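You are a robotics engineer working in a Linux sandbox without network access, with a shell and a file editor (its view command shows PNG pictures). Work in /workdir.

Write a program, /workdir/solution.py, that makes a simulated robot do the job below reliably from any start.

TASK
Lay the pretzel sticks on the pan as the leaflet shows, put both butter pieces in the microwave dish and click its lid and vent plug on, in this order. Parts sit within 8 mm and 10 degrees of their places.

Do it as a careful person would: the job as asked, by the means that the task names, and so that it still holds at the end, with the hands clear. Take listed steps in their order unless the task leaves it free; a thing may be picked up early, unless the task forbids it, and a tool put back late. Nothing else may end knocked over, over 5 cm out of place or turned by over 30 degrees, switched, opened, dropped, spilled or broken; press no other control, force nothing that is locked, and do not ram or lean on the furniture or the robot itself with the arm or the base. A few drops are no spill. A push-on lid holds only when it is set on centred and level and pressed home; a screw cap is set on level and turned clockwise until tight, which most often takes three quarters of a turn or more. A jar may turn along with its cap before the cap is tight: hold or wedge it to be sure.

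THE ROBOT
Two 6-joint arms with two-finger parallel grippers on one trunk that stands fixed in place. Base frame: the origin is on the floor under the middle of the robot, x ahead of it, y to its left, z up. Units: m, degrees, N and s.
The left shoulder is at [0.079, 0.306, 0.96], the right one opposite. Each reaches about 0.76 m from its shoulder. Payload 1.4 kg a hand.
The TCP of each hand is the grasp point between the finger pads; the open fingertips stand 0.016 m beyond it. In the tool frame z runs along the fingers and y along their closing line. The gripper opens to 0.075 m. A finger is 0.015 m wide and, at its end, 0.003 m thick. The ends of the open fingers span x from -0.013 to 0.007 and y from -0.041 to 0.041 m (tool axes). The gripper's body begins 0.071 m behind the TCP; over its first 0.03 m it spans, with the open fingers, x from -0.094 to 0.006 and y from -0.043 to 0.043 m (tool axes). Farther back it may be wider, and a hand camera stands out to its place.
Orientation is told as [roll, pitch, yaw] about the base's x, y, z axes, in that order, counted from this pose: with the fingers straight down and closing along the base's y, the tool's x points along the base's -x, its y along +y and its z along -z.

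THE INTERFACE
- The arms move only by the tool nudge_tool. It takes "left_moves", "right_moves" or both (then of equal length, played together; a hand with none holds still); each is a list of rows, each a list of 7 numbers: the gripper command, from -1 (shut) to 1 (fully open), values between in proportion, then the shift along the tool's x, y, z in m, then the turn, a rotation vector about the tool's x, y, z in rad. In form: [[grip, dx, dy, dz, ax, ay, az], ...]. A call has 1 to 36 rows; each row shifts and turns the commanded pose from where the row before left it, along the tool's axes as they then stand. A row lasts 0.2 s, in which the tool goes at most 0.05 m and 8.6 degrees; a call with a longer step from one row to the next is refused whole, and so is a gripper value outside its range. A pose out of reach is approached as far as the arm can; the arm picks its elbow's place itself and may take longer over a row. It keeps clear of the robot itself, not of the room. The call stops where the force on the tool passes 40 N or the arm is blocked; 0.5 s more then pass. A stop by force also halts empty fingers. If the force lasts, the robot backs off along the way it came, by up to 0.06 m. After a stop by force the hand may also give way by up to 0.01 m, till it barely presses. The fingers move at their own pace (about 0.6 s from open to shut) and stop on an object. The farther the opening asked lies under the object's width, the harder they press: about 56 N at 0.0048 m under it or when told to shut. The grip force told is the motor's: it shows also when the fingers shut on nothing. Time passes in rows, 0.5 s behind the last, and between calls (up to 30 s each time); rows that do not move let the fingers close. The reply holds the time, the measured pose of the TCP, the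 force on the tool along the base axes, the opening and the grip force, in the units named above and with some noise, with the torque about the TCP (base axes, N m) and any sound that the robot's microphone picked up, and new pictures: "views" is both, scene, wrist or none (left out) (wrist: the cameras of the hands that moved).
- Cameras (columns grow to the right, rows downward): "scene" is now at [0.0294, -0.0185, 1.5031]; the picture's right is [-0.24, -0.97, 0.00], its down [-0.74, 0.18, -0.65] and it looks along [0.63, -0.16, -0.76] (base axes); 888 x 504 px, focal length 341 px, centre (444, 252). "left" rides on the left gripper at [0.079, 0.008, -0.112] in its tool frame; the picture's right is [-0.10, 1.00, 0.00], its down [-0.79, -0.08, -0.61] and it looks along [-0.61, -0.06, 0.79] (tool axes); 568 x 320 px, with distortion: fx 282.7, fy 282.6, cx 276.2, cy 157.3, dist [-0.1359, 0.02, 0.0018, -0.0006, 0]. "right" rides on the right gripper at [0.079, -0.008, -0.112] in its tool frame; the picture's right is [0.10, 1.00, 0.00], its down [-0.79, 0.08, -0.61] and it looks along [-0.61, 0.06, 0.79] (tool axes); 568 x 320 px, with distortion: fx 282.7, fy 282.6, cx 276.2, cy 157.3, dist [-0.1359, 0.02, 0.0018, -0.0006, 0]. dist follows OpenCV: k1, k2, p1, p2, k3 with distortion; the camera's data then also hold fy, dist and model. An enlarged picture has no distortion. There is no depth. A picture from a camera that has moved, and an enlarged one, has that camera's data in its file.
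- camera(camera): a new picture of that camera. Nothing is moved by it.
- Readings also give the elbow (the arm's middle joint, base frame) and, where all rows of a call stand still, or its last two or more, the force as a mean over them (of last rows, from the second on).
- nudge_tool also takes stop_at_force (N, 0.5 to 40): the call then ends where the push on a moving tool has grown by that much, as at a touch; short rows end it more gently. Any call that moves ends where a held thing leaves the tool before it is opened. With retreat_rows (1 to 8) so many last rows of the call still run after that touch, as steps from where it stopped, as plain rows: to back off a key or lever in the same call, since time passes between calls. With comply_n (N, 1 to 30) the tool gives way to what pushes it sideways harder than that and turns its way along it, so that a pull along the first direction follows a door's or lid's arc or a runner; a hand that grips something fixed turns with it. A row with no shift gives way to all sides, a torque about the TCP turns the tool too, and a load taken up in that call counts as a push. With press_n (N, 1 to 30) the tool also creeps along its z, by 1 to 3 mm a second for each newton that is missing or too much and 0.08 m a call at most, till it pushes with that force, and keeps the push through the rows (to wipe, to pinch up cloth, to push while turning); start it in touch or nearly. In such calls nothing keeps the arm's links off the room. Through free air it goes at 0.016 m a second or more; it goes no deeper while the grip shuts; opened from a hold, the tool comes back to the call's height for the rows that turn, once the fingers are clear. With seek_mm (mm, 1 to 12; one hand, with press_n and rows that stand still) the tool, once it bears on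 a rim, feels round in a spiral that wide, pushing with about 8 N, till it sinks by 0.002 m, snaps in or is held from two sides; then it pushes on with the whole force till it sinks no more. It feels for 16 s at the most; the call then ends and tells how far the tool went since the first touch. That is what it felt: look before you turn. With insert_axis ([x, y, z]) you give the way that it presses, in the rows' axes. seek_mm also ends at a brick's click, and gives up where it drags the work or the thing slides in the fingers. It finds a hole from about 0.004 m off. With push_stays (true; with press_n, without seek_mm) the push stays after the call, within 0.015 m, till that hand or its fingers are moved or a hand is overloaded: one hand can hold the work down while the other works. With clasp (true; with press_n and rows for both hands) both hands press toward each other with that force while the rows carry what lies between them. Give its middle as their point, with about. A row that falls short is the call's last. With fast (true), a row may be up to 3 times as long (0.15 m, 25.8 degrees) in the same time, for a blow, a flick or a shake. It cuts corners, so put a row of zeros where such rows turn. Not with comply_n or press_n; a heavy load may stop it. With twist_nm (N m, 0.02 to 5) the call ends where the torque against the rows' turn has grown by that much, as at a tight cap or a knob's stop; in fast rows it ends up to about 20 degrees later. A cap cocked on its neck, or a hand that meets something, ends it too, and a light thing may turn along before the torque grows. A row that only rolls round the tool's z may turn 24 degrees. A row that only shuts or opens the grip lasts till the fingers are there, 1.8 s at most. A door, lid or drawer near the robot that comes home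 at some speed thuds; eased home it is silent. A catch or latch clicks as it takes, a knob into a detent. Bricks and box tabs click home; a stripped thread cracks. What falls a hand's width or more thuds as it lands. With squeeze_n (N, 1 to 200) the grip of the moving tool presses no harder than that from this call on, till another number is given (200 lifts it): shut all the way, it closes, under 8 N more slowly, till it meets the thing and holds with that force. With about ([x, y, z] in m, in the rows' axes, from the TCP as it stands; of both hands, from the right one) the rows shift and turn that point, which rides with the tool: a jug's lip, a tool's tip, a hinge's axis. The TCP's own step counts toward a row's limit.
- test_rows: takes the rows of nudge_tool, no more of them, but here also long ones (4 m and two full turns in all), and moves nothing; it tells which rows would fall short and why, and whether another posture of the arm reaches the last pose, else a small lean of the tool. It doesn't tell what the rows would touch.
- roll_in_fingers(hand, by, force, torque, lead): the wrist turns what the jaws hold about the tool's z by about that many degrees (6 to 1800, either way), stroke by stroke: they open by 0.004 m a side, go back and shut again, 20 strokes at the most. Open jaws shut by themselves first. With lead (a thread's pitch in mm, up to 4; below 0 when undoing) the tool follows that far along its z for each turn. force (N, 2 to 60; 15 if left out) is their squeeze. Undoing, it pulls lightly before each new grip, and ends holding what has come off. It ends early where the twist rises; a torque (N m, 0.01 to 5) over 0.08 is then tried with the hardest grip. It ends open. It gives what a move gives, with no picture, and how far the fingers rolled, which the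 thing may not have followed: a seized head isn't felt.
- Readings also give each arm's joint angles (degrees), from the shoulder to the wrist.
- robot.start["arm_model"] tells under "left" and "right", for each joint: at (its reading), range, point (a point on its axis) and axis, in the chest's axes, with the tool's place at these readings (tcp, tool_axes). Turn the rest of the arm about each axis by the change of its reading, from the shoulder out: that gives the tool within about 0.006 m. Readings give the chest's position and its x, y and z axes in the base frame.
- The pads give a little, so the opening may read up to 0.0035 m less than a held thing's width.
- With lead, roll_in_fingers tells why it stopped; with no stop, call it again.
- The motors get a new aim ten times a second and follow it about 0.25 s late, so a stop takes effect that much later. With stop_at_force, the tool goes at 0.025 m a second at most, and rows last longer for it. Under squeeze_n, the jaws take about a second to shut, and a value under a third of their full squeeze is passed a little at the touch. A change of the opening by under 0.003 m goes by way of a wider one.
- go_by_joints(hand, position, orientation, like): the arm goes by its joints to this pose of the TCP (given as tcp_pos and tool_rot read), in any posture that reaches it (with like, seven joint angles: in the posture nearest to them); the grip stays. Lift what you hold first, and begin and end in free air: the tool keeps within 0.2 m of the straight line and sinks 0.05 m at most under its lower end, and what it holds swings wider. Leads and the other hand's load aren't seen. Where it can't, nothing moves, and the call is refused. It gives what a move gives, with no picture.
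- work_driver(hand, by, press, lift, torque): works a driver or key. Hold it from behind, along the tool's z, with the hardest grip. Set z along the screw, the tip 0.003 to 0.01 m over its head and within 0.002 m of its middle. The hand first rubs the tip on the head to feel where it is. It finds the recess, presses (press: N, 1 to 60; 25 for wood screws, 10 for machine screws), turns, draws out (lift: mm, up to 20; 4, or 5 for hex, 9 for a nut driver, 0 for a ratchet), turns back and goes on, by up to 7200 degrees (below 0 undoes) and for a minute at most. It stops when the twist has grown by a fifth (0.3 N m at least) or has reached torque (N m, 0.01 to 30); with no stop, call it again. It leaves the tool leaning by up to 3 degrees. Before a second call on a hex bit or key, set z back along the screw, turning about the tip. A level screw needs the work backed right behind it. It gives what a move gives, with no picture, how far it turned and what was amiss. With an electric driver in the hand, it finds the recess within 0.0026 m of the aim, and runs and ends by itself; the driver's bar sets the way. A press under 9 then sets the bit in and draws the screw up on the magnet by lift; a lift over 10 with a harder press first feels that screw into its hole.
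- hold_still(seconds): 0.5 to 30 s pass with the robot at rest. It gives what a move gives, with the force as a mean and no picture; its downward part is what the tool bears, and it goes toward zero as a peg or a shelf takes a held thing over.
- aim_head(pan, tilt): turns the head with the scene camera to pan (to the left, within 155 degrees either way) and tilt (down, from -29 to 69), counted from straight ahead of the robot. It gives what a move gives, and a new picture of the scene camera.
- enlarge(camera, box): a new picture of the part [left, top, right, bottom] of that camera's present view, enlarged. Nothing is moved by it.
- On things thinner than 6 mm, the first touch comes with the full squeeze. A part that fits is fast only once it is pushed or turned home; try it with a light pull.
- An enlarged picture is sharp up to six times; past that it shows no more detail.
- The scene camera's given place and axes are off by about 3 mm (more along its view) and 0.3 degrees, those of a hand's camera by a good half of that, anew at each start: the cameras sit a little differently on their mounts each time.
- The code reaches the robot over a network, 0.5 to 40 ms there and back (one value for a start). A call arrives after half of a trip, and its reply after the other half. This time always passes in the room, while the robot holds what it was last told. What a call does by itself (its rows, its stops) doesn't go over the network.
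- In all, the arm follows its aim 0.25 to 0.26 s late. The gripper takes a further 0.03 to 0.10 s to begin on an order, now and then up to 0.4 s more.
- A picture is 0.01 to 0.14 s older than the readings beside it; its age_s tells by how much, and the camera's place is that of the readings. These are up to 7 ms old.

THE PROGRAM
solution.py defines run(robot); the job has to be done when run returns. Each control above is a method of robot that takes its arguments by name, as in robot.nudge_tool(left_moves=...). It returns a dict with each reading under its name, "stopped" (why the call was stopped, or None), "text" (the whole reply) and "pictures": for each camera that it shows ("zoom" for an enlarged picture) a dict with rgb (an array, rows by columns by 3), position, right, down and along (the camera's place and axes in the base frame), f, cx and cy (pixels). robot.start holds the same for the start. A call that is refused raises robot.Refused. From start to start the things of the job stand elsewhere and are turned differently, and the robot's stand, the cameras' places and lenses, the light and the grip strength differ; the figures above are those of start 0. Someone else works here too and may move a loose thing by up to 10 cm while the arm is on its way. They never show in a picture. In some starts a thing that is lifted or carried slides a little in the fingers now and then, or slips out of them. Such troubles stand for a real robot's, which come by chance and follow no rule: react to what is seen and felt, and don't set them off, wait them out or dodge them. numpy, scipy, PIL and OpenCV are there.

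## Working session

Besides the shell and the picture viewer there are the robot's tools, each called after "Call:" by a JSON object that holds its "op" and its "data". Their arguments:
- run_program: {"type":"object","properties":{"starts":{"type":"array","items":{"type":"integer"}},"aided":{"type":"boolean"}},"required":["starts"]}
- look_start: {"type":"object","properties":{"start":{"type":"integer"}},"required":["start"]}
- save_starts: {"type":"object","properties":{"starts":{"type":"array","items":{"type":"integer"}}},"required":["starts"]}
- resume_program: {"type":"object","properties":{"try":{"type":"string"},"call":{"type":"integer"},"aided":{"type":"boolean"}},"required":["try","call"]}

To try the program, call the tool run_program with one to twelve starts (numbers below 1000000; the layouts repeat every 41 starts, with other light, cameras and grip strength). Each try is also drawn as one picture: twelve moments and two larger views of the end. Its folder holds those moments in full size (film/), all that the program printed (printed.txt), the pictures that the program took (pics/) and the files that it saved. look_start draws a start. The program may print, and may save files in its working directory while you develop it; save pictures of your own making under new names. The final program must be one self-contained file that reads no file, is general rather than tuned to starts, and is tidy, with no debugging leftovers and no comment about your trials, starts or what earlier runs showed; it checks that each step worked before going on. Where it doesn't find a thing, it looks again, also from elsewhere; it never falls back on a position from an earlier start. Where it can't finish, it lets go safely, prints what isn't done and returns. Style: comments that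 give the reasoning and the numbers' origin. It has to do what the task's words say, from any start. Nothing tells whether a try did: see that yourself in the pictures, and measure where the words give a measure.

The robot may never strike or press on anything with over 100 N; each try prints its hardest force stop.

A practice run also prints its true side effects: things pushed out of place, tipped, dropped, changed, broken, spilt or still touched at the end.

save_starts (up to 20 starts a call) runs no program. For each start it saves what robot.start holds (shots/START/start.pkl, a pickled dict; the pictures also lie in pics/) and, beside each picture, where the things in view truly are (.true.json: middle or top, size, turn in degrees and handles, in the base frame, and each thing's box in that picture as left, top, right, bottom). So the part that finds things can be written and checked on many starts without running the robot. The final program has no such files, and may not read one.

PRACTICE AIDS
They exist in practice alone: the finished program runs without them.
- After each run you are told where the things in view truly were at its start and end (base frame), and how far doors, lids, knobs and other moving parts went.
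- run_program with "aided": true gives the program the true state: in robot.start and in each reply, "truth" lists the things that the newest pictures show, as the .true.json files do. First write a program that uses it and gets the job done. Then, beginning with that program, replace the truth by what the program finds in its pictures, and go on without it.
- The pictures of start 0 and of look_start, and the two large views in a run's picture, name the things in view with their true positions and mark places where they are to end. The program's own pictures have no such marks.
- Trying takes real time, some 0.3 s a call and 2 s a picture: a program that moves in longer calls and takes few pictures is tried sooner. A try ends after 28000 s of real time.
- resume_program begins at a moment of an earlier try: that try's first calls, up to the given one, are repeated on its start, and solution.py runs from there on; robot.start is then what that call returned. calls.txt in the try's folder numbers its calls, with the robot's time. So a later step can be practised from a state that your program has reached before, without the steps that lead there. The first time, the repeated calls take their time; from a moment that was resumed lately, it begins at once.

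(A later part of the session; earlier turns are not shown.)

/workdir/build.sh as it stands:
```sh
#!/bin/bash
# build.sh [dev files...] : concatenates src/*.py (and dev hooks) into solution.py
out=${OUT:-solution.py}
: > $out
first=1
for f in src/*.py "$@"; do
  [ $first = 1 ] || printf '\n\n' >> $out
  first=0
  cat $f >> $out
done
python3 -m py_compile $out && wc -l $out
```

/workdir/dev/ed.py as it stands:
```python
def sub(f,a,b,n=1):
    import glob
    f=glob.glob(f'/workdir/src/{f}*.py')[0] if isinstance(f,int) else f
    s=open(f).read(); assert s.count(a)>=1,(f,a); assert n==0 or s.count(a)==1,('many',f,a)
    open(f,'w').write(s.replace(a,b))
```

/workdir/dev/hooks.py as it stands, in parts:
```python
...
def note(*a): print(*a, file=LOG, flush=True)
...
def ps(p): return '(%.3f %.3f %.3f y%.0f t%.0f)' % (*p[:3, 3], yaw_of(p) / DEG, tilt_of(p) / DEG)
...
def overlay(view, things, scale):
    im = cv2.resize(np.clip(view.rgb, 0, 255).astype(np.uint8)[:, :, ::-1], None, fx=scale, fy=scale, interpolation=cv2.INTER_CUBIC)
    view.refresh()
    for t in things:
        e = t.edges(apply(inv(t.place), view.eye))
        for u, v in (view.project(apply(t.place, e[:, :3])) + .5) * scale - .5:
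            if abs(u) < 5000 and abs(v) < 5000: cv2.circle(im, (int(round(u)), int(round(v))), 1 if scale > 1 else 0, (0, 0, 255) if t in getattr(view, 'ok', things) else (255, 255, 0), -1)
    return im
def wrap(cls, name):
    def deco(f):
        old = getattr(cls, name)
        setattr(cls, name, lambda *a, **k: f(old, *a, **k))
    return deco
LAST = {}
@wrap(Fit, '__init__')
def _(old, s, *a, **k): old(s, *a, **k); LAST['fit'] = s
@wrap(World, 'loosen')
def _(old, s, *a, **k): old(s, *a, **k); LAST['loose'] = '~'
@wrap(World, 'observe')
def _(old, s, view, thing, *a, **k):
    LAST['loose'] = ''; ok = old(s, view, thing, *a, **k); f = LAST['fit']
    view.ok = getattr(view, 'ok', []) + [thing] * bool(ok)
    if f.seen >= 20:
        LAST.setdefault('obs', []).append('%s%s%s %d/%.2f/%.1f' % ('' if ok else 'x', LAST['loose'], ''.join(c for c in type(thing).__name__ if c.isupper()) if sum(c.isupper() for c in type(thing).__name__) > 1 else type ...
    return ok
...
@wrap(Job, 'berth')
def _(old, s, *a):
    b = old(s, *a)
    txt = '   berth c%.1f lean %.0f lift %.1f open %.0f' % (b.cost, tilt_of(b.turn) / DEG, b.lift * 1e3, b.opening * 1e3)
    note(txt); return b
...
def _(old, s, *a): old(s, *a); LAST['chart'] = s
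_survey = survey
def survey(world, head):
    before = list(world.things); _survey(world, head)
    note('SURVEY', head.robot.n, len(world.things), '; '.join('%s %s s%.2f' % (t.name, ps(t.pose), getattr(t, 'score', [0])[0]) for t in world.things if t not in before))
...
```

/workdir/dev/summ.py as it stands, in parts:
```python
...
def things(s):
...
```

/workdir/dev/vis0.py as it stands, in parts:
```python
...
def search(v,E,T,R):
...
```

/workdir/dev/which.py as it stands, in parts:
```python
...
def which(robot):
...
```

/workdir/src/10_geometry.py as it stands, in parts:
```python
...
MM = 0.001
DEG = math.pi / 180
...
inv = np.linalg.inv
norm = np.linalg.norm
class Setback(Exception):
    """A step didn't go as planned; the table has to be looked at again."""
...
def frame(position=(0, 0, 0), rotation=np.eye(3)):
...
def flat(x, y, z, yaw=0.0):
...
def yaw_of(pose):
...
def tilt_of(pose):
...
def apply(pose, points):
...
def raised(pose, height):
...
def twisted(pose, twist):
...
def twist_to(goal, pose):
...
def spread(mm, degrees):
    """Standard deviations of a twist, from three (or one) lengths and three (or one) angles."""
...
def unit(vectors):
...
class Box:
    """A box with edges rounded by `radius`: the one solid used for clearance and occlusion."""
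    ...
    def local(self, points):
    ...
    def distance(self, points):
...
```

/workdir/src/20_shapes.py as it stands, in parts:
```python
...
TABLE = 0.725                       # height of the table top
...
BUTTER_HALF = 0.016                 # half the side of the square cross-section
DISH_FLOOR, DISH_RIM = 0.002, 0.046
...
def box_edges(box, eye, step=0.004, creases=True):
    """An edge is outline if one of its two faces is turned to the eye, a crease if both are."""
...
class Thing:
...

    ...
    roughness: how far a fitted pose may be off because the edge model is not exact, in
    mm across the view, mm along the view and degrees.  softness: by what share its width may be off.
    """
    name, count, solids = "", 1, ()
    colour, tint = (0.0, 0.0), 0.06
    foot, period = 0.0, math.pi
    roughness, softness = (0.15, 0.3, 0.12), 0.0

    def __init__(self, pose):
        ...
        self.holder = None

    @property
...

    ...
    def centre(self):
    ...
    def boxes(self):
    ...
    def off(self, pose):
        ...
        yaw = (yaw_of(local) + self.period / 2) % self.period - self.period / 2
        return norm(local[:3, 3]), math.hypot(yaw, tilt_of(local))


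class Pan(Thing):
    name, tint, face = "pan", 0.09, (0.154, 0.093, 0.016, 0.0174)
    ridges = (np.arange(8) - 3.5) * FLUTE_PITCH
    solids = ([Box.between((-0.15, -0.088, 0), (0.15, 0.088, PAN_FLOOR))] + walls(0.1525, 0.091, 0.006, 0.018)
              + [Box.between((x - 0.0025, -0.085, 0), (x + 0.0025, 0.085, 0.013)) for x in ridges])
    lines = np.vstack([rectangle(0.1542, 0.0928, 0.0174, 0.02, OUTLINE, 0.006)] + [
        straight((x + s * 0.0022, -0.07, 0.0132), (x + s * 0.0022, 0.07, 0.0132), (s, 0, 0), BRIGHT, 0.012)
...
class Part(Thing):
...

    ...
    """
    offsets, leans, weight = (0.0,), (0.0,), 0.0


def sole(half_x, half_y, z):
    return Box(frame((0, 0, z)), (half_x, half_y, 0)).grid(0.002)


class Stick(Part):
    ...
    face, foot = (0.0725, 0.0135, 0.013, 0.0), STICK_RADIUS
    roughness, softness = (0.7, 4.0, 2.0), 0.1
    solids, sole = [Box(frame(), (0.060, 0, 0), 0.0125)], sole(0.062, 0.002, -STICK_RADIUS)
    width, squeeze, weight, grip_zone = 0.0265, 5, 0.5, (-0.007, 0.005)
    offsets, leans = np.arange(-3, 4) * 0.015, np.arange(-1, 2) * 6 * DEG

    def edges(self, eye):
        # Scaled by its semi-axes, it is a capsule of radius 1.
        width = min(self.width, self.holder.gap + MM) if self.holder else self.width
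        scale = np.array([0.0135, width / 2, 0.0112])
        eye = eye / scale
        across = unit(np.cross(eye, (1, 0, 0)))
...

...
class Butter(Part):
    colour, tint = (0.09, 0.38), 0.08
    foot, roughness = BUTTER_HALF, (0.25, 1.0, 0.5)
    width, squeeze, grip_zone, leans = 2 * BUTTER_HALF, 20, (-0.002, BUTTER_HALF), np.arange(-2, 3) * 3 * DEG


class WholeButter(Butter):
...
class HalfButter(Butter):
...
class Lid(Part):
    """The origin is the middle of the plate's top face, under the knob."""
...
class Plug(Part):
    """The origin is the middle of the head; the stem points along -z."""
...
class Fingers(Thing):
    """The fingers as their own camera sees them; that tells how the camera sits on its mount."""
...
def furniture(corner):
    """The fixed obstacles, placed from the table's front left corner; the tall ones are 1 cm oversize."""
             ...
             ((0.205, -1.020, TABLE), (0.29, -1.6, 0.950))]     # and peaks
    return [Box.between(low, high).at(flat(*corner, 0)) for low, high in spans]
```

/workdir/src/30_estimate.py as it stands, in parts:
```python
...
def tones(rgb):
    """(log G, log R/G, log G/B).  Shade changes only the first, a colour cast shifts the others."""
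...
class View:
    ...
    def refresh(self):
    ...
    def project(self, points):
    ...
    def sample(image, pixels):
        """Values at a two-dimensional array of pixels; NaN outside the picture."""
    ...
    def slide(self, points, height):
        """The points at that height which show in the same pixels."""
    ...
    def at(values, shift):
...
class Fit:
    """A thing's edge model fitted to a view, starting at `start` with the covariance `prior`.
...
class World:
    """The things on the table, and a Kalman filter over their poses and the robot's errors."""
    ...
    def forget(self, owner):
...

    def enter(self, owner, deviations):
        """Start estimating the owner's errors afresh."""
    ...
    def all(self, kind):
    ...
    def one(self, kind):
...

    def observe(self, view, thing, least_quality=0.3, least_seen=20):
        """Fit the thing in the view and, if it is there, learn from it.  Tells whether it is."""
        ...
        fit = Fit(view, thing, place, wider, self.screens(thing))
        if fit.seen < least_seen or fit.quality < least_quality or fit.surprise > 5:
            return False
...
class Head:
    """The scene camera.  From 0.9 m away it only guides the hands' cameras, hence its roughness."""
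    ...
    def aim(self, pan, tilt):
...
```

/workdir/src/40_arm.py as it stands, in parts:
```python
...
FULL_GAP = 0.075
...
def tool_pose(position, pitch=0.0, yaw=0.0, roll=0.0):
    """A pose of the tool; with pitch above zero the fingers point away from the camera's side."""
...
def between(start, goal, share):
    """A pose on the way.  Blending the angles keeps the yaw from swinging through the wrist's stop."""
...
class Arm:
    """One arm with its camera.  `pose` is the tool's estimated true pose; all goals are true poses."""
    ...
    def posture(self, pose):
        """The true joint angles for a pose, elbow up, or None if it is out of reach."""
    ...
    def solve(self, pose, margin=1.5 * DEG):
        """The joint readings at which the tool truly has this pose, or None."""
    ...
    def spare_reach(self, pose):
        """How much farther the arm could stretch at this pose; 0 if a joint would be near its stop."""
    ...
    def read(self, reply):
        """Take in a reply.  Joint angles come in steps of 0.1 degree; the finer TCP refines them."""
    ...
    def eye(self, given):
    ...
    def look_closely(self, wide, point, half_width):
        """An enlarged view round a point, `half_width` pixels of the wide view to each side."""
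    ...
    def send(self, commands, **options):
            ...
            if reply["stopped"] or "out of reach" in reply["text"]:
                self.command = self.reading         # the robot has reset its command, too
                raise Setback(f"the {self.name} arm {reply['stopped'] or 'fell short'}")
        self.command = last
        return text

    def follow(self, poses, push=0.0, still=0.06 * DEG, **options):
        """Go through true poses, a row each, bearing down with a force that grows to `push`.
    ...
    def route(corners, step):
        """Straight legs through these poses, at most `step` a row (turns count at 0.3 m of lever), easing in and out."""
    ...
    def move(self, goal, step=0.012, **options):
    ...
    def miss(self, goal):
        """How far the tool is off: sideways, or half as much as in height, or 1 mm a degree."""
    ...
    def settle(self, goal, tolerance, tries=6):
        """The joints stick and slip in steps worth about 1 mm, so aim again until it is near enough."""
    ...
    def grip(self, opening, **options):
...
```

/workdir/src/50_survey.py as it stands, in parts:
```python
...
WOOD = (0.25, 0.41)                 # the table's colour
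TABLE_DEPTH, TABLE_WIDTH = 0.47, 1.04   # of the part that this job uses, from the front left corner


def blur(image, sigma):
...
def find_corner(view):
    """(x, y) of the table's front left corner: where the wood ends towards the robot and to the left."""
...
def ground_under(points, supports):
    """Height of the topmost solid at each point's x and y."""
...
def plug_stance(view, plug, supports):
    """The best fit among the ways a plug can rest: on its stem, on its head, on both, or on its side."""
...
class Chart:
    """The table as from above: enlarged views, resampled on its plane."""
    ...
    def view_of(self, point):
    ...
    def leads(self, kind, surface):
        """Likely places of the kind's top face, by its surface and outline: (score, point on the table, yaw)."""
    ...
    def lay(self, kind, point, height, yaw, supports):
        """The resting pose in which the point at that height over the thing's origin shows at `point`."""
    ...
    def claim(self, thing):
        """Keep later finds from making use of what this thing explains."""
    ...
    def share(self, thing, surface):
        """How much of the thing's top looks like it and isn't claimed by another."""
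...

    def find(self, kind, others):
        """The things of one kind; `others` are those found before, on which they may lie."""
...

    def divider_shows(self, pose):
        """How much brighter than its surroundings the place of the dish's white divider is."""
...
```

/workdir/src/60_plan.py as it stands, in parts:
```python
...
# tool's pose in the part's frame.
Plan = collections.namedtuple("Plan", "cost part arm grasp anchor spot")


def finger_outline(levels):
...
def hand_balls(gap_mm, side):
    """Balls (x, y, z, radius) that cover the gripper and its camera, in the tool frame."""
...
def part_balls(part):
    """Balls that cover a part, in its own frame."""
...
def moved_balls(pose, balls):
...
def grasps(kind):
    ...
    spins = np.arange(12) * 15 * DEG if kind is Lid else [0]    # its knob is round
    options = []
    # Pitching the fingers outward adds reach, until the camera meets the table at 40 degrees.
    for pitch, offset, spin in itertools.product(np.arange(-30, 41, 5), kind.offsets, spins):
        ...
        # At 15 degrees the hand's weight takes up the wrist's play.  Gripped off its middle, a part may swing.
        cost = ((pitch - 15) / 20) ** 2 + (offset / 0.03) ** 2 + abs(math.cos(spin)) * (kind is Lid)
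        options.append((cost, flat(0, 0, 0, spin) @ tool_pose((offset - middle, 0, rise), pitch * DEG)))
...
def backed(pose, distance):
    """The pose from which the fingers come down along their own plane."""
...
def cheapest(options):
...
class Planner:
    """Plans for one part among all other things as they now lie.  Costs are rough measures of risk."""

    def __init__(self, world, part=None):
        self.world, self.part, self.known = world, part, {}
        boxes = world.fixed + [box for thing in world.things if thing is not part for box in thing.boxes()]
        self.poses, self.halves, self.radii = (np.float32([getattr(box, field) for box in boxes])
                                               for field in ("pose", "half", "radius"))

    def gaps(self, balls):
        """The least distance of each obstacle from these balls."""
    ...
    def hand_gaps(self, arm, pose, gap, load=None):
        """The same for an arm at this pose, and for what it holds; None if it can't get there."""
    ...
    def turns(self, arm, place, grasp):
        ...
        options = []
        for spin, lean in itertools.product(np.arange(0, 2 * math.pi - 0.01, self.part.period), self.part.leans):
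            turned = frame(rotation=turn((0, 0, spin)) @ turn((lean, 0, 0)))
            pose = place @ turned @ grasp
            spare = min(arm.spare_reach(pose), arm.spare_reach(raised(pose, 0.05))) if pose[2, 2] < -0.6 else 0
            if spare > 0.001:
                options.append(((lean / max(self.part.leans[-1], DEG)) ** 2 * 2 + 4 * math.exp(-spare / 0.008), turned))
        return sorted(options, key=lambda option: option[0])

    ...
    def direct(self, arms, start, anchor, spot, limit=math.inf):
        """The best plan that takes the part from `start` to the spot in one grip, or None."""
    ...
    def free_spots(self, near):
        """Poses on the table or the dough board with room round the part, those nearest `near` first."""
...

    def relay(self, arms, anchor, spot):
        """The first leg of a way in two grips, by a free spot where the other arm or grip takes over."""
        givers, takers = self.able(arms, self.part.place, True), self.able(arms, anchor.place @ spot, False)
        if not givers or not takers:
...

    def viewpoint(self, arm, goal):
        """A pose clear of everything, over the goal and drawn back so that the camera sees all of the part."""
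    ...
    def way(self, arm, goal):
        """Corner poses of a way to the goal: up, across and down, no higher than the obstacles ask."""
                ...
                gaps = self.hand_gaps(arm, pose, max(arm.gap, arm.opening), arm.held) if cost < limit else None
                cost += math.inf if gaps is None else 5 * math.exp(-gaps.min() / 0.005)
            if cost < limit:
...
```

View /tmp/m.png

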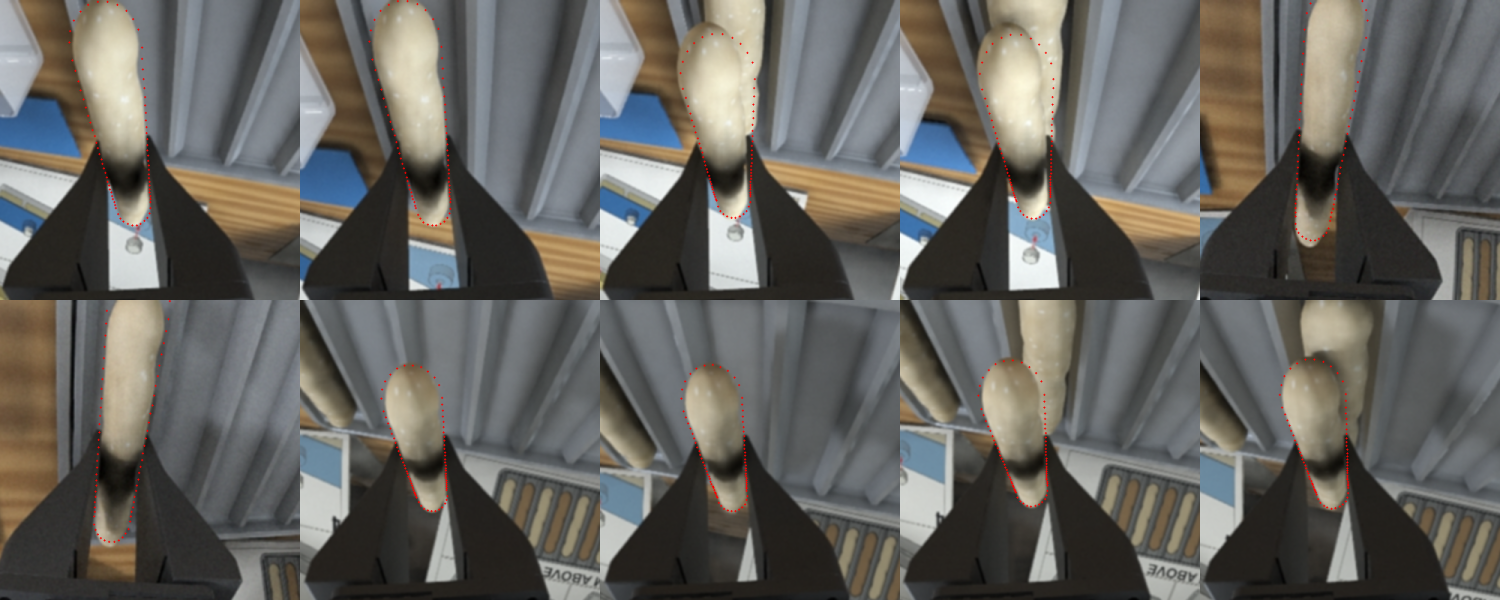

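```bash
cd /workdir && python3 - <<'E'
exec(open('dev/ed.py').read())
# ---- shapes
sub(20,"""    offsets, leans, weight = (0.0,), (0.0,), 0.0
""","""    offsets, leans, weight = (0.0,), (0.0,), 0.0

    @property
    def shown_width(self):
        \"\"\"Dough and butter give between the fingers.\"\"\"
        return min(self.width, self.holder.gap + 0.0015) if self.holder and self.softness else self.width
""")
sub(20,"""        width = min(self.width, self.holder.gap + MM) if self.holder else self.width
        scale = np.array([0.0135, width / 2, 0.0112])
""","""        scale = np.array([0.0135, self.shown_width / 2, 0.0112])
""")
sub(20,"= 0.0265, 5, 0.5,","= 0.0265, 7, 0.5,")
sub(20,"np.arange(-1, 2) * 6 * DEG","np.arange(-3, 4) * 8 * DEG")
sub(20,"""    foot, roughness = BUTTER_HALF, (0.25, 1.0, 0.5)
    width, squeeze, grip_zone, leans = 2 * BUTTER_HALF, 20, (-0.002, BUTTER_HALF), np.arange(-2, 3) * 3 * DEG
""","""    foot, roughness, softness = BUTTER_HALF, (0.25, 1.0, 0.5), 0.04
    width, squeeze, grip_zone, leans = 2 * BUTTER_HALF, 12, (-0.002, BUTTER_HALF), np.arange(-2, 3) * 3 * DEG

    def edges(self, eye):
        return box_edges(Box(frame(), (self.face[0], self.shown_width / 2, BUTTER_HALF)), eye)
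""")
sub(20,"""    softness: by what share""" if False else """softness: by what share its width may be off.
""","""softness: by what share its width may be off.
    least_quality: of a fit that shows it to be there.
""")
sub(20,"    roughness, softness = (0.15, 0.3, 0.12), 0.0\n","    roughness, softness, least_quality = (0.15, 0.3, 0.12), 0.0, 0.3\n")
sub(20,"    roughness, softness = (0.7, 4.0, 2.0), 0.1\n","    roughness, softness, least_quality = (0.7, 4.0, 2.0), 0.1, 0.22\n")
sub(20,"""    return [Box.between(low, high).at(flat(*corner, 0)) for low, high in spans]""",
"""    posts = [Box.between((0, y - 0.05, 0.6), (0.11, y + 0.05, 1.0)) for y in (-0.3, 0.3)]    # under the arms
    return [Box.between(low, high).at(flat(*corner, 0)) for low, high in spans] + posts""")
# ---- estimate
sub(30,"def observe(self, view, thing, least_quality=0.3, least_seen=20):","def observe(self, view, thing, least_quality=None):")
sub(30,"if fit.seen < least_seen or fit.quality < least_quality or","if fit.seen < 20 or fit.quality < (least_quality or thing.least_quality) or")
sub(30,"""    def enter(self, owner, deviations):""","""    def lose(self, thing):
        self.forget(thing)
        self.things.remove(thing)

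    def enter(self, owner, deviations):""")
sub(30,"""        view.refresh()
        return True

""","""        view.refresh()
        return True

    def sound(self, view, part, head):
        \"\"\"Settle with a hand's view how far along the head's line of sight a part lies.

        The head can't tell a part on the edge of something from one on the table behind it.
        \"\"\"
        view.refresh()
        rivals = [other for other in self.all(type(part)) if other is not part]
        prior, screens = np.diag(spread((3, 3, 2), (4, 4, 3)) ** 2), self.screens(part)
        level = part.pose if isinstance(part, Plug) else flat(0, 0, 0, yaw_of(part.pose))
        starts = [frame(head.wide.slide(part.centre, TABLE + part.foot + height), level[:3, :3])
                  for height in np.arange(0, 0.055, 0.007)]
        fits = [Fit(view, part, start, prior, screens) for start in [part.pose] + starts]
        best = max((fit for fit in fits if fit is fits[0] or all(rival.off(fit.pose)[0] > 0.02 for rival in rivals)),
                   key=lambda fit: fit.quality * min(fit.seen, 50) * (1.3 if fit is fits[0] else 1))
        if best is not fits[0] and best.quality > part.least_quality + 0.1:
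            part.pose = best.pose
            self.enter(part, spread(3, 3))

""")
# ---- survey
s=open('src/50_survey.py').read()
a=s.index("    def find(self, kind, others):"); b=s.index("    def divider_shows")
s=s[:a]+'''    def find(self, kind, count, supports):
        """Up to so many things of a kind, best first: (score, thing)."""
        surface, guesses, found = self.surface(kind), [], []
        for score, point, yaw in self.leads(kind, surface):
            thing = kind(self.lay(kind, point, kind.face[3], yaw, supports))
            for _ in range(2):
                fit = Fit(self.view_of(point), thing, thing.pose, np.diag(spread((3, 3, 0), (0, 0, 3)) ** 2))
                thing.pose = self.lay(kind, fit.pose[:3, 3], 0, yaw_of(fit.pose), supports)
            if kind is Plug and fit.quality < 0.6:
                fit = plug_stance(self.view_of(point), thing, supports)
                thing.pose = fit.pose
            if kind is Dish:
                thing.pose = max((thing.pose, thing.pose @ flat(0, 0, 0, math.pi)), key=self.divider_shows)
            guesses.append((math.sqrt(score) * fit.quality, thing))
        while guesses and len(found) < count:
            scores = [score * self.share(thing, surface) for score, thing in guesses]
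            if max(scores) < FAINT:
                break
            found.append((max(scores), guesses.pop(np.argmax(scores))[1]))
            self.claim(found[-1][1])
        return found

'''+s[b:]
a=s.index("def survey(")
s=s[:a]+'''def merge(known, finds, view):
    """The things of one kind, from those known before and the new finds.

    One that hasn't moved keeps its finer estimate.  One that isn't found is taken to be hidden
    where it was, unless a clear find elsewhere accounts for it.
    """
    left, kept, new = list(known), [], []
    for score, find in finds:
        same = [old for old in left if old.shows_as(find, view)][:1]
        left = [old for old in left if old not in same]
        kept += same
        new += [] if same else [(score, find)]
    others = sorted(new + [(CLEAR, old) for old in left], key=lambda entry: -entry[0])
    return kept + [thing for _, thing in others]


def survey(world, head):
    """Find everything anew."""
    head.wide.refresh()
    world.corner = find_corner(head.wide)
    chart = Chart(head, world.corner)
    world.fixed = furniture(world.corner) + chart.leaflets
    covered = [thing for lid in world.all(Lid) if not lid.holder for thing in world.all((Dish, Butter))
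               if ground_under(thing.centre[None], lid.boxes())[0] > TABLE + DISH_RIM]
    held, found = [thing for thing in world.things if thing.holder], []
    for kind in (Pan, DoughBoard, Dish, ButterBoard, Lid, WholeButter, HalfButter, SaltedStick, RyeStick, Plug):
        known = [thing for thing in world.all(kind) if thing not in held]
        count = kind.count - sum(isinstance(thing, kind) for thing in held)
        if known and known[0] in covered:
            chart.claim(known[0])
            found += known
        elif count:
            supports = [box for other in found if not isinstance(other, (Stick, Butter)) for box in other.boxes()]
            found += merge(known, chart.find(kind, count, supports + [world.fixed[1]]), head.wide)[:count]
    for thing in world.things:
        if thing not in found + held:
            world.forget(thing)
    world.things = found + held
    for thing in found:
        if thing not in world.slots:
            # Its height and tilt are sure, unless it lies at the edge of something.
            supports = [box for other in found if other is not thing for box in other.boxes()]
            around = apply(thing.pose, sole(thing.face[0], thing.face[1] - 0.005, 0))
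            unsure = isinstance(thing, Part) and np.ptp(ground_under(around, supports)) > 0
            world.enter(thing, spread((8, 8, 2), (3, 3, 5)) if unsure else spread((8, 8, 0.3), (0.2, 0.2, 5)))
            world.observe(chart.view_of(thing.centre), thing, 0.1)
'''
s=s.replace('''from the front left corner
''','''from the front left corner
FAINT, CLEAR = 0.03, 0.09           # scores of finds: things in full view get 0.07 to 0.8, clutter up to 0.07
''',1)
open('src/50_survey.py','w').write(s)
sub(20,"""        return norm(local[:3, 3]), math.hypot(yaw, tilt_of(local))
""","""        return norm(local[:3, 3]), math.hypot(yaw, tilt_of(local))

    def shows_as(self, find, view):
        \"\"\"Whether its ends show where those of the find do, within the head camera's error.\"\"\"
        reach = self.face[0] - self.face[2]
        own, other = (view.slide(apply(thing.pose, [(-reach, 0, self.face[3]), (reach, 0, self.face[3])]), TABLE)
                      for thing in (self, find))
        return min(norm(own - ends, axis=1).mean() for ends in (other, other[::-1])) < 0.007
""")
# ---- plan
sub(60,"""    \"\"\"Plans for one part among all other things as they now lie.  Costs are rough measures of risk.\"\"\"

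    def __init__(self, world, part=None):
        self.world, self.part, self.known = world, part, {}
""","""    \"\"\"Plans for one part among all other things as they now lie.  Costs are rough measures of risk.

    With `steady`, the hand is already down among the things and must not swing round any more.
    \"\"\"

    def __init__(self, world, part=None, steady=False):
        self.world, self.part, self.steady, self.known = world, part, steady, {}
""")
sub(60,"""            spare = min(arm.spare_reach(pose), arm.spare_reach(raised(pose, 0.05))) if pose[2, 2] < -0.6 else 0
            if spare > 0.001:
                options.append(((lean / max(self.part.leans[-1], DEG)) ** 2 * 2 + 4 * math.exp(-spare / 0.008), turned))
""","""            swing = norm(twist_to(pose, arm.pose)[3:]) if self.steady else 0
            if pose[2, 2] < -0.6 and swing < 25 * DEG:
                spare = min(arm.spare_reach(pose), arm.spare_reach(raised(pose, 0.05)))
                if spare > 0.001:
                    options.append((lean_cost[lean] + swing / (5 * DEG) + 4 * math.exp(-spare / 0.008), turned))
""")
sub(60,"""        options = []
        for spin, lean in""","""        options, leans = [], self.part.leans
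        lean_cost = {lean: 0.8 * (number - len(leans) // 2) ** 2 for number, lean in enumerate(leans)}
        for spin, lean in""")
sub(60,"self.part.period), self.part.leans):","self.part.period), leans):")
sub(60,"(offset / 0.03) ** 2 + abs","abs(offset / 0.022) ** 3 + abs")
sub(60,"""    def relay(self, arms, anchor, spot):
        \"\"\"The first leg of a way in two grips, by a free spot where the other arm or grip takes over.\"\"\"
""","""    def relay(self, arms, anchor, spot):
        \"\"\"The first leg of a way in two grips, by a free spot where the other arm or grip takes over.\"\"\"
""")
sub(60,"""    def viewpoint(self, arm, goal):""","""    def aside(self, arms, away_from):
        \"\"\"A plan that only puts the part on a free spot, near by but not near that point; or None.\"\"\"
        part = self.part
        for stop in self.free_spots(lambda point: norm(point - part.centre) - 2 * min(norm(point - away_from), 0.25)):
            if not part.holder:
                plan = self.direct(arms, part.place, None, stop, RISKY)
            else:
                berth = self.berth(part.holder, stop, inv(part.pose), False)
                plan = berth and Plan(berth.cost, part, part.holder, inv(part.pose), None, stop)
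            if plan:
                return plan
        return None

    def viewpoint(self, arm, goal):""")
sub(60,"""Plan = collections.namedtuple("Plan", "cost part arm grasp anchor spot")
""","""Plan = collections.namedtuple("Plan", "cost part arm grasp anchor spot")
RISKY = 18      # above this cost, as for a far reach with a grip off the middle, other ways are weighed
""")
sub(60,"5 * math.exp(-gaps.min() / 0.005)","5 * math.exp(-gaps.min() / 0.006)")
E
cat > src/70_job.py <<'E'
# ---------------------------------------------------------------------------------------------
# The job
# ---------------------------------------------------------------------------------------------

HOVER = 0.026                       # this far over a grip, the fingertips clear every part's top
IN_PLACE = (0.0065, 7 * DEG)        # the task's 8 mm and 10 degrees, less the error of measuring

# One of `parts` has to go to `spot`, a pose on `anchor`.
Step = collections.namedtuple("Step", "kind parts anchor spot")


class Job:
    def __init__(self, robot):
        self.robot, self.world = robot, World()
        self.head = Head(robot, self.world)
        self.arms = [Arm(robot, self.world, name) for name in ("left", "right")]
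        self.clicked = set()

    # Looking and travelling

    def travel(self, arm, goal):
        arm.follow(arm.route(Planner(self.world, arm.held).way(arm, goal), 0.03 if arm.held else 0.045))

    def park(self, arm):
        if norm(twist_to(arm.park, arm.pose)[:3]) > 0.04:
            self.travel(arm, arm.park)

    def look(self, arm, *needed, doubtful=None):
        """Learn from all that the hand's camera shows; the needed things must be among it."""
        world, view = self.world, arm.look()
        near = [thing for thing in world.things if norm(thing.centre - view.eye) < 0.5 and thing is not doubtful]
        shown = [thing for thing in sorted(near, key=lambda thing: thing.roughness[1]) if world.observe(view, thing)]
        if doubtful:
            world.sound(view, doubtful, self.head)
            shown += [doubtful] * world.observe(view, doubtful)
        for thing in needed:
            if thing not in shown:
                if isinstance(thing, Part) and not thing.holder:
                    world.lose(thing)
                raise Setback(f"the {thing.name} is not where it was expected")
        return view

    def calibrate(self, arm):
        """Learn the arm's errors by looking at the pan from postures that differ in every joint."""
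        world, pan = self.world, self.world.one(Pan)
        planner, towards = Planner(world), pan.centre - arm.seat[:3, 3]
        azimuth = math.atan2(towards[1], towards[0])
        fingers = Fingers(np.eye(4))
        fingers.holder = arm
        world.enter(fingers, spread(0.2, 0.1))
        for number, (pitch, yaw, roll, height) in enumerate(((12, 0, 0, 0.13), (15, 40, 12, 0.11), (28, 5, -15, 0.08),
                                                             (12, -40, -8, 0.15), (-10, -10, 12, 0.11))):
            pose = tool_pose((0, 0, TABLE + height), pitch * DEG, azimuth / 2 + yaw * DEG, roll * DEG)
            pose[:2, 3] = (pan.centre + 0.07 * pose[:3, 0])[:2]
            for _ in range(15):     # draw back towards the shoulder until it is easy to reach
                if arm.spare_reach(pose) > 0.01 and planner.hand_gaps(arm, pose, arm.gap).min() > 0.025:
                    break
                pose[:2, 3] -= 0.02 * unit(towards[:2])
            else:
                continue
            self.travel(arm, pose)
            if number == 0:
                view = arm.look()
                pixels = view.project(apply(pan.pose, sole(0.14, 0.08, 0.01)))[None]
                chroma = tones(view.sample(view.rgb, pixels)[view.sample(view.free, pixels) > 0.5])[:, 1:]
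                arm.cast = np.quantile(chroma, 0.35, axis=0)
            world.observe(self.look(arm), fingers)
        world.forget(fingers)
        self.park(arm)

    # Taking and leaving

    def berth(self, arm, part, place, grasp, taking, steady=True):
        berth = Planner(self.world, part, steady).berth(arm, place, grasp, taking)
        if not berth:
            raise Setback(f"there is no room for the fingers round the {part.name}")
        return berth

    def take(self, plan):
        arm, part = plan.arm, plan.part
        berth = planned = self.berth(arm, part, part.place, plan.grasp, True, steady=False)

        def goal():
            return raised(part.place @ berth.turn @ plan.grasp, berth.lift)

        arm.opening = FULL_GAP
        self.travel(arm, Planner(self.world).viewpoint(arm, goal()))
        self.look(arm, part, doubtful=part)
        berth = self.berth(arm, part, part.place, plan.grasp, True)
        if berth.cost > planned.cost + 5:
            raise Setback(f"from near, the grip planned for the {part.name} looks poor")
        arm.opening = berth.opening
        arm.move(backed(goal(), HOVER), 0.02)
        self.look(arm, part)
        arm.settle(backed(goal(), HOVER - 0.003), 0.0015, 3)
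        arm.move(goal(), 0.008)
        arm.settle(goal(), 0.0015, 2)
        if arm.miss(goal()) > 0.004:
            raise Setback(f"the fingers didn't get down round the {part.name}")
        arm.grip(0, squeeze_n=part.squeeze)
        if not 0.6 < arm.gap / part.width < 1.15:
            arm.grip(berth.opening)
            raise Setback(f"the fingers missed the {part.name}")
        # The pads square and centre the part; along them it stays where it was.
        ideal = inv(plan.grasp)
        off = twist_to(inv(arm.pose) @ part.place @ berth.turn, ideal)
        part.pose, part.holder, arm.held = twisted(ideal, off * (1, 0, 1, 0, 1, 0)), arm, part
        self.world.enter(part, spread((1, 0.5, 0.7), 1))
        arm.move(backed(arm.pose, HOVER))
        self.look(arm, part)        # if it has swung in the fingers, the way must allow for that

    def bring(self, plan):
        """Carry the held part to just over its spot.  Returns the tool's goal, as a function of the estimates."""
        arm, part = plan.arm, plan.part
        anchors = [plan.anchor] if plan.anchor else []

        def place():
            return plan.anchor.place @ plan.spot if plan.anchor else plan.spot

        def goal():
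            return raised(place() @ berth.turn @ inv(part.pose), berth.lift)

        berth = self.berth(arm, part, place(), inv(part.pose), False, steady=False)
        self.travel(arm, Planner(self.world, part).viewpoint(arm, goal()))
        self.look(arm, part, *anchors)
        berth = self.berth(arm, part, place(), inv(part.pose), False)
        arm.settle(raised(goal(), arm.pose[2, 3] - goal()[2, 3]), 0.004, 2)
        arm.move(raised(goal(), 0.016))
        self.look(arm)
        berth = self.berth(arm, part, place(), inv(part.pose), False)
        arm.settle(raised(goal(), 0.013), 0.001, 4)
        return goal

    def let_go(self, arm):
        part = arm.held
        part.pose, part.holder, arm.held = part.place, None, None
        self.world.enter(part, spread(3, 3))
        arm.grip(part.width + 0.005)

    def leave(self, plan):
        arm, part = plan.arm, plan.part
        goal = self.bring(plan)
        arm.move(goal(), 0.005)
        if isinstance(part, (Lid, Plug)) and plan.anchor:
            self.look(arm)
            for push in (4, 8, 14, 20, 28):
                text = arm.follow([goal()] * 2, push=push)
                if "click" in text:
                    self.clicked.add(type(part))
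                    break
            self.look(arm)
            arm.follow([arm.pose])
        else:
            arm.settle(goal(), 0.0012, 2)
            if arm.miss(goal()) > 0.005:
                raise Setback(f"something is in the way of the {part.name}")
        self.let_go(arm)
        if plan.anchor:
            part.pose[2, 3] = (plan.anchor.place @ plan.spot)[2, 3]
        arm.move(backed(arm.pose, 0.04))
        self.look(arm, part)

    def clear_view(self):
        """Get the arms out of the head's view.  A held part stays low over a free spot, in case it slips."""
        for arm in self.arms:
            if not arm.held:
                self.park(arm)
                continue
            planner = Planner(self.world, arm.held)
            plan = planner.aside(self.arms, arm.held.centre)
            if plan:
                berth = planner.berth(arm, plan.spot, plan.grasp, False)
                self.travel(arm, planner.viewpoint(arm, plan.spot @ berth.turn @ plan.grasp))

    # The steps

    def undone(self):
        """The steps still to do, in order."""
        world, steps = self.world, []
        pan, dish = world.one(Pan), world.one(Dish)

        def sits(part, anchor, spot):
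            return not part.holder and np.all(np.less(part.off(anchor.place @ spot), IN_PLACE))

        for kind in (SaltedStick, RyeStick):
            # From the right, so that sticks from the board aren't carried over those already laid.
            spots = sorted(map(Pan.flute, kind.flutes), key=lambda spot: (pan.pose @ spot)[1, 3])
            loose = [stick for stick in world.all(kind) if not any(sits(stick, pan, spot) for spot in spots)]
            steps += [Step(kind, loose, pan, spot) for spot in spots
                      if not any(sits(stick, pan, spot) for stick in world.all(kind))]
        for kind, anchor, spot in ((WholeButter, dish, WholeButter.bay), (HalfButter, dish, HalfButter.bay),
                                   (Lid, dish, Lid.home), (Plug, world.one(Lid), Plug.home)):
            if not any(sits(part, anchor, spot) for part in world.all(kind)):
                steps.append(Step(kind, world.all(kind), anchor, spot))
        return steps

    def plan(self, step):
        """The next transfer towards that step."""
        world, place = self.world, step.anchor.place @ step.spot
        room = moved_balls(place, part_balls(step.kind))
        blockers = [part for part in world.all(Part) if part is not step.anchor and not part.holder
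                    and min((box.distance(room[:, :3]) - room[:, 3]).min() for box in part.boxes()) < -0.003]
        for arm in self.arms:
            if arm.held:
                planner, grasp = Planner(world, arm.held), inv(arm.held.pose)
                if arm.held in step.parts and not blockers and planner.berth(arm, place, grasp, False):
                    return Plan(0, arm.held, arm, grasp, step.anchor, step.spot)
                return planner.aside(self.arms, place[:3, 3])
        if blockers:
            topmost = max(blockers, key=lambda part: part.centre[2])
            if len(blockers) > 1 or topmost not in step.parts:
                return Planner(world, topmost).aside(self.arms, place[:3, 3])
        planners = [Planner(world, part) for part in blockers or step.parts]
        plan = cheapest(planner.direct(self.arms, planner.part.place, step.anchor, step.spot) for planner in planners)
        for planner in planners:
            if not plan or plan.cost > RISKY:
                plan = cheapest([plan, planner.relay(self.arms, step.anchor, step.spot)])
        return plan

    def prepare(self):
        for arm in self.arms:
            arm.move(arm.park, 0.045)
        self.head.aim(0, 58)
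        survey(self.world, self.head)
        for arm in self.arms:
            self.calibrate(arm)

    def do(self):
        self.prepare()
        setbacks = 0
        for _ in range(20):
            try:
                self.clear_view()
                survey(self.world, self.head)
                steps = self.undone()
                if not steps:
                    print("Done.")
                    return
                plan = self.plan(steps[0])
                if not plan:
                    raise Setback(f"no grip is found for a {steps[0].kind.name}")
                if not plan.part.holder:
                    self.take(plan)
                self.leave(plan)
            except Setback as setback:
                print("Setback:", setback)
                setbacks += 1
                if setbacks > 2:
                    return


def run(robot):
    Job(robot).do()
E
python3 - <<'E'
exec(open('dev/ed.py').read())
sub(40,"""                self.command = self.reading         # the robot has reset its command, too
""","""                self.command = self.reading         # the robot has reset its command, too
                if self.held and "left the tool" in reply["text"]:
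                    lost, self.held = self.held, None
                    self.world.lose(lost)
                    raise Setback(f"the {lost.name} slipped out of the fingers")
""")
sub('dev/hooks.py',"""def _(old, s, *a):
    b = old(s, *a)""","""def _(old, s, *a, **k):
    b = old(s, *a, **k)""")
sub('dev/hooks.py',"""_survey = survey
""","""@wrap(Chart, 'find')
def _(old, s, *a):
    r = old(s, *a)
    for score, t in r: t.score = [score]
    return r
@wrap(World, 'sound')
def _(old, s, view, part, *a):
    p = part.pose; old(s, view, part, *a)
    if part.pose is not p: note('SOUND', part.name, ps(p), '->', ps(part.pose))
_survey = survey
""")
E
cat > dev/x1.py <<'E'
@wrap(Job, 'undone')
def _(old, s):
    return [st for st in old(s) if (st.kind is SaltedStick if which(s.robot) == 1 else not isinstance(st.anchor, Pan))]
@wrap(Job, 'look')
def _(old, s, arm, *a, **k):
    v = old(s, arm, *a, **k)
    if isinstance(arm.held, Plug): cv2.imwrite('z%03d.jpg' % s.robot.n, overlay(arm.look_closely(v, arm.held.centre, 80), s.world.things, 1.01))
    return v
@wrap(Job, 'do')
def _(old, s):
    if which(s.robot) != 7: return old(s)
    arm = s.arms[0]; arm.move(tool_pose((0.4, 0.3, 0.95)), 0.045)
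    import re
    for y, z, p, yaw in itertools.product((0.3, 0.15, 0.0), (0.74, 0.8, 0.92), (0, 15, 40), (0, 90)):
        last, rows, P = arm.command, [], [tool_pose((x, y, z), p * DEG, -yaw * DEG) for x in np.arange(0.40, 0.06, -0.01)]
        for c in P:
            rows.append([1.0, *map(float, twist_to(inv(last) @ c, np.eye(4)))]); last = c
        t = s.robot.test_rows(left_moves=rows)['text']; m = re.search(r'rows? (\d+)', t)
        k = int(m.group(1)) - 1 if m else -1
        B = moved_balls(P[k], hand_balls(75, 1)); j = arm.posture(P[k])
        note('PROBE', y, z, p, yaw, 'x %.2f' % P[k][0, 3], 'minx %.3f' % (B[:, 0] - B[:, 3]).min(), 'post %.3f' % (furniture((1, 1))[-1].distance(B[:, :3]) - B[:, 3]).min(), 'ok' if arm.solve(P[k]) is not None else 'NO', (re.findall(r'row \d+: ([^;]*)', t) + [''])[0][-30:])
E
./build.sh dev/hooks.py dev/which.py dev/x1.py
```

```text
1958 solution.py
```

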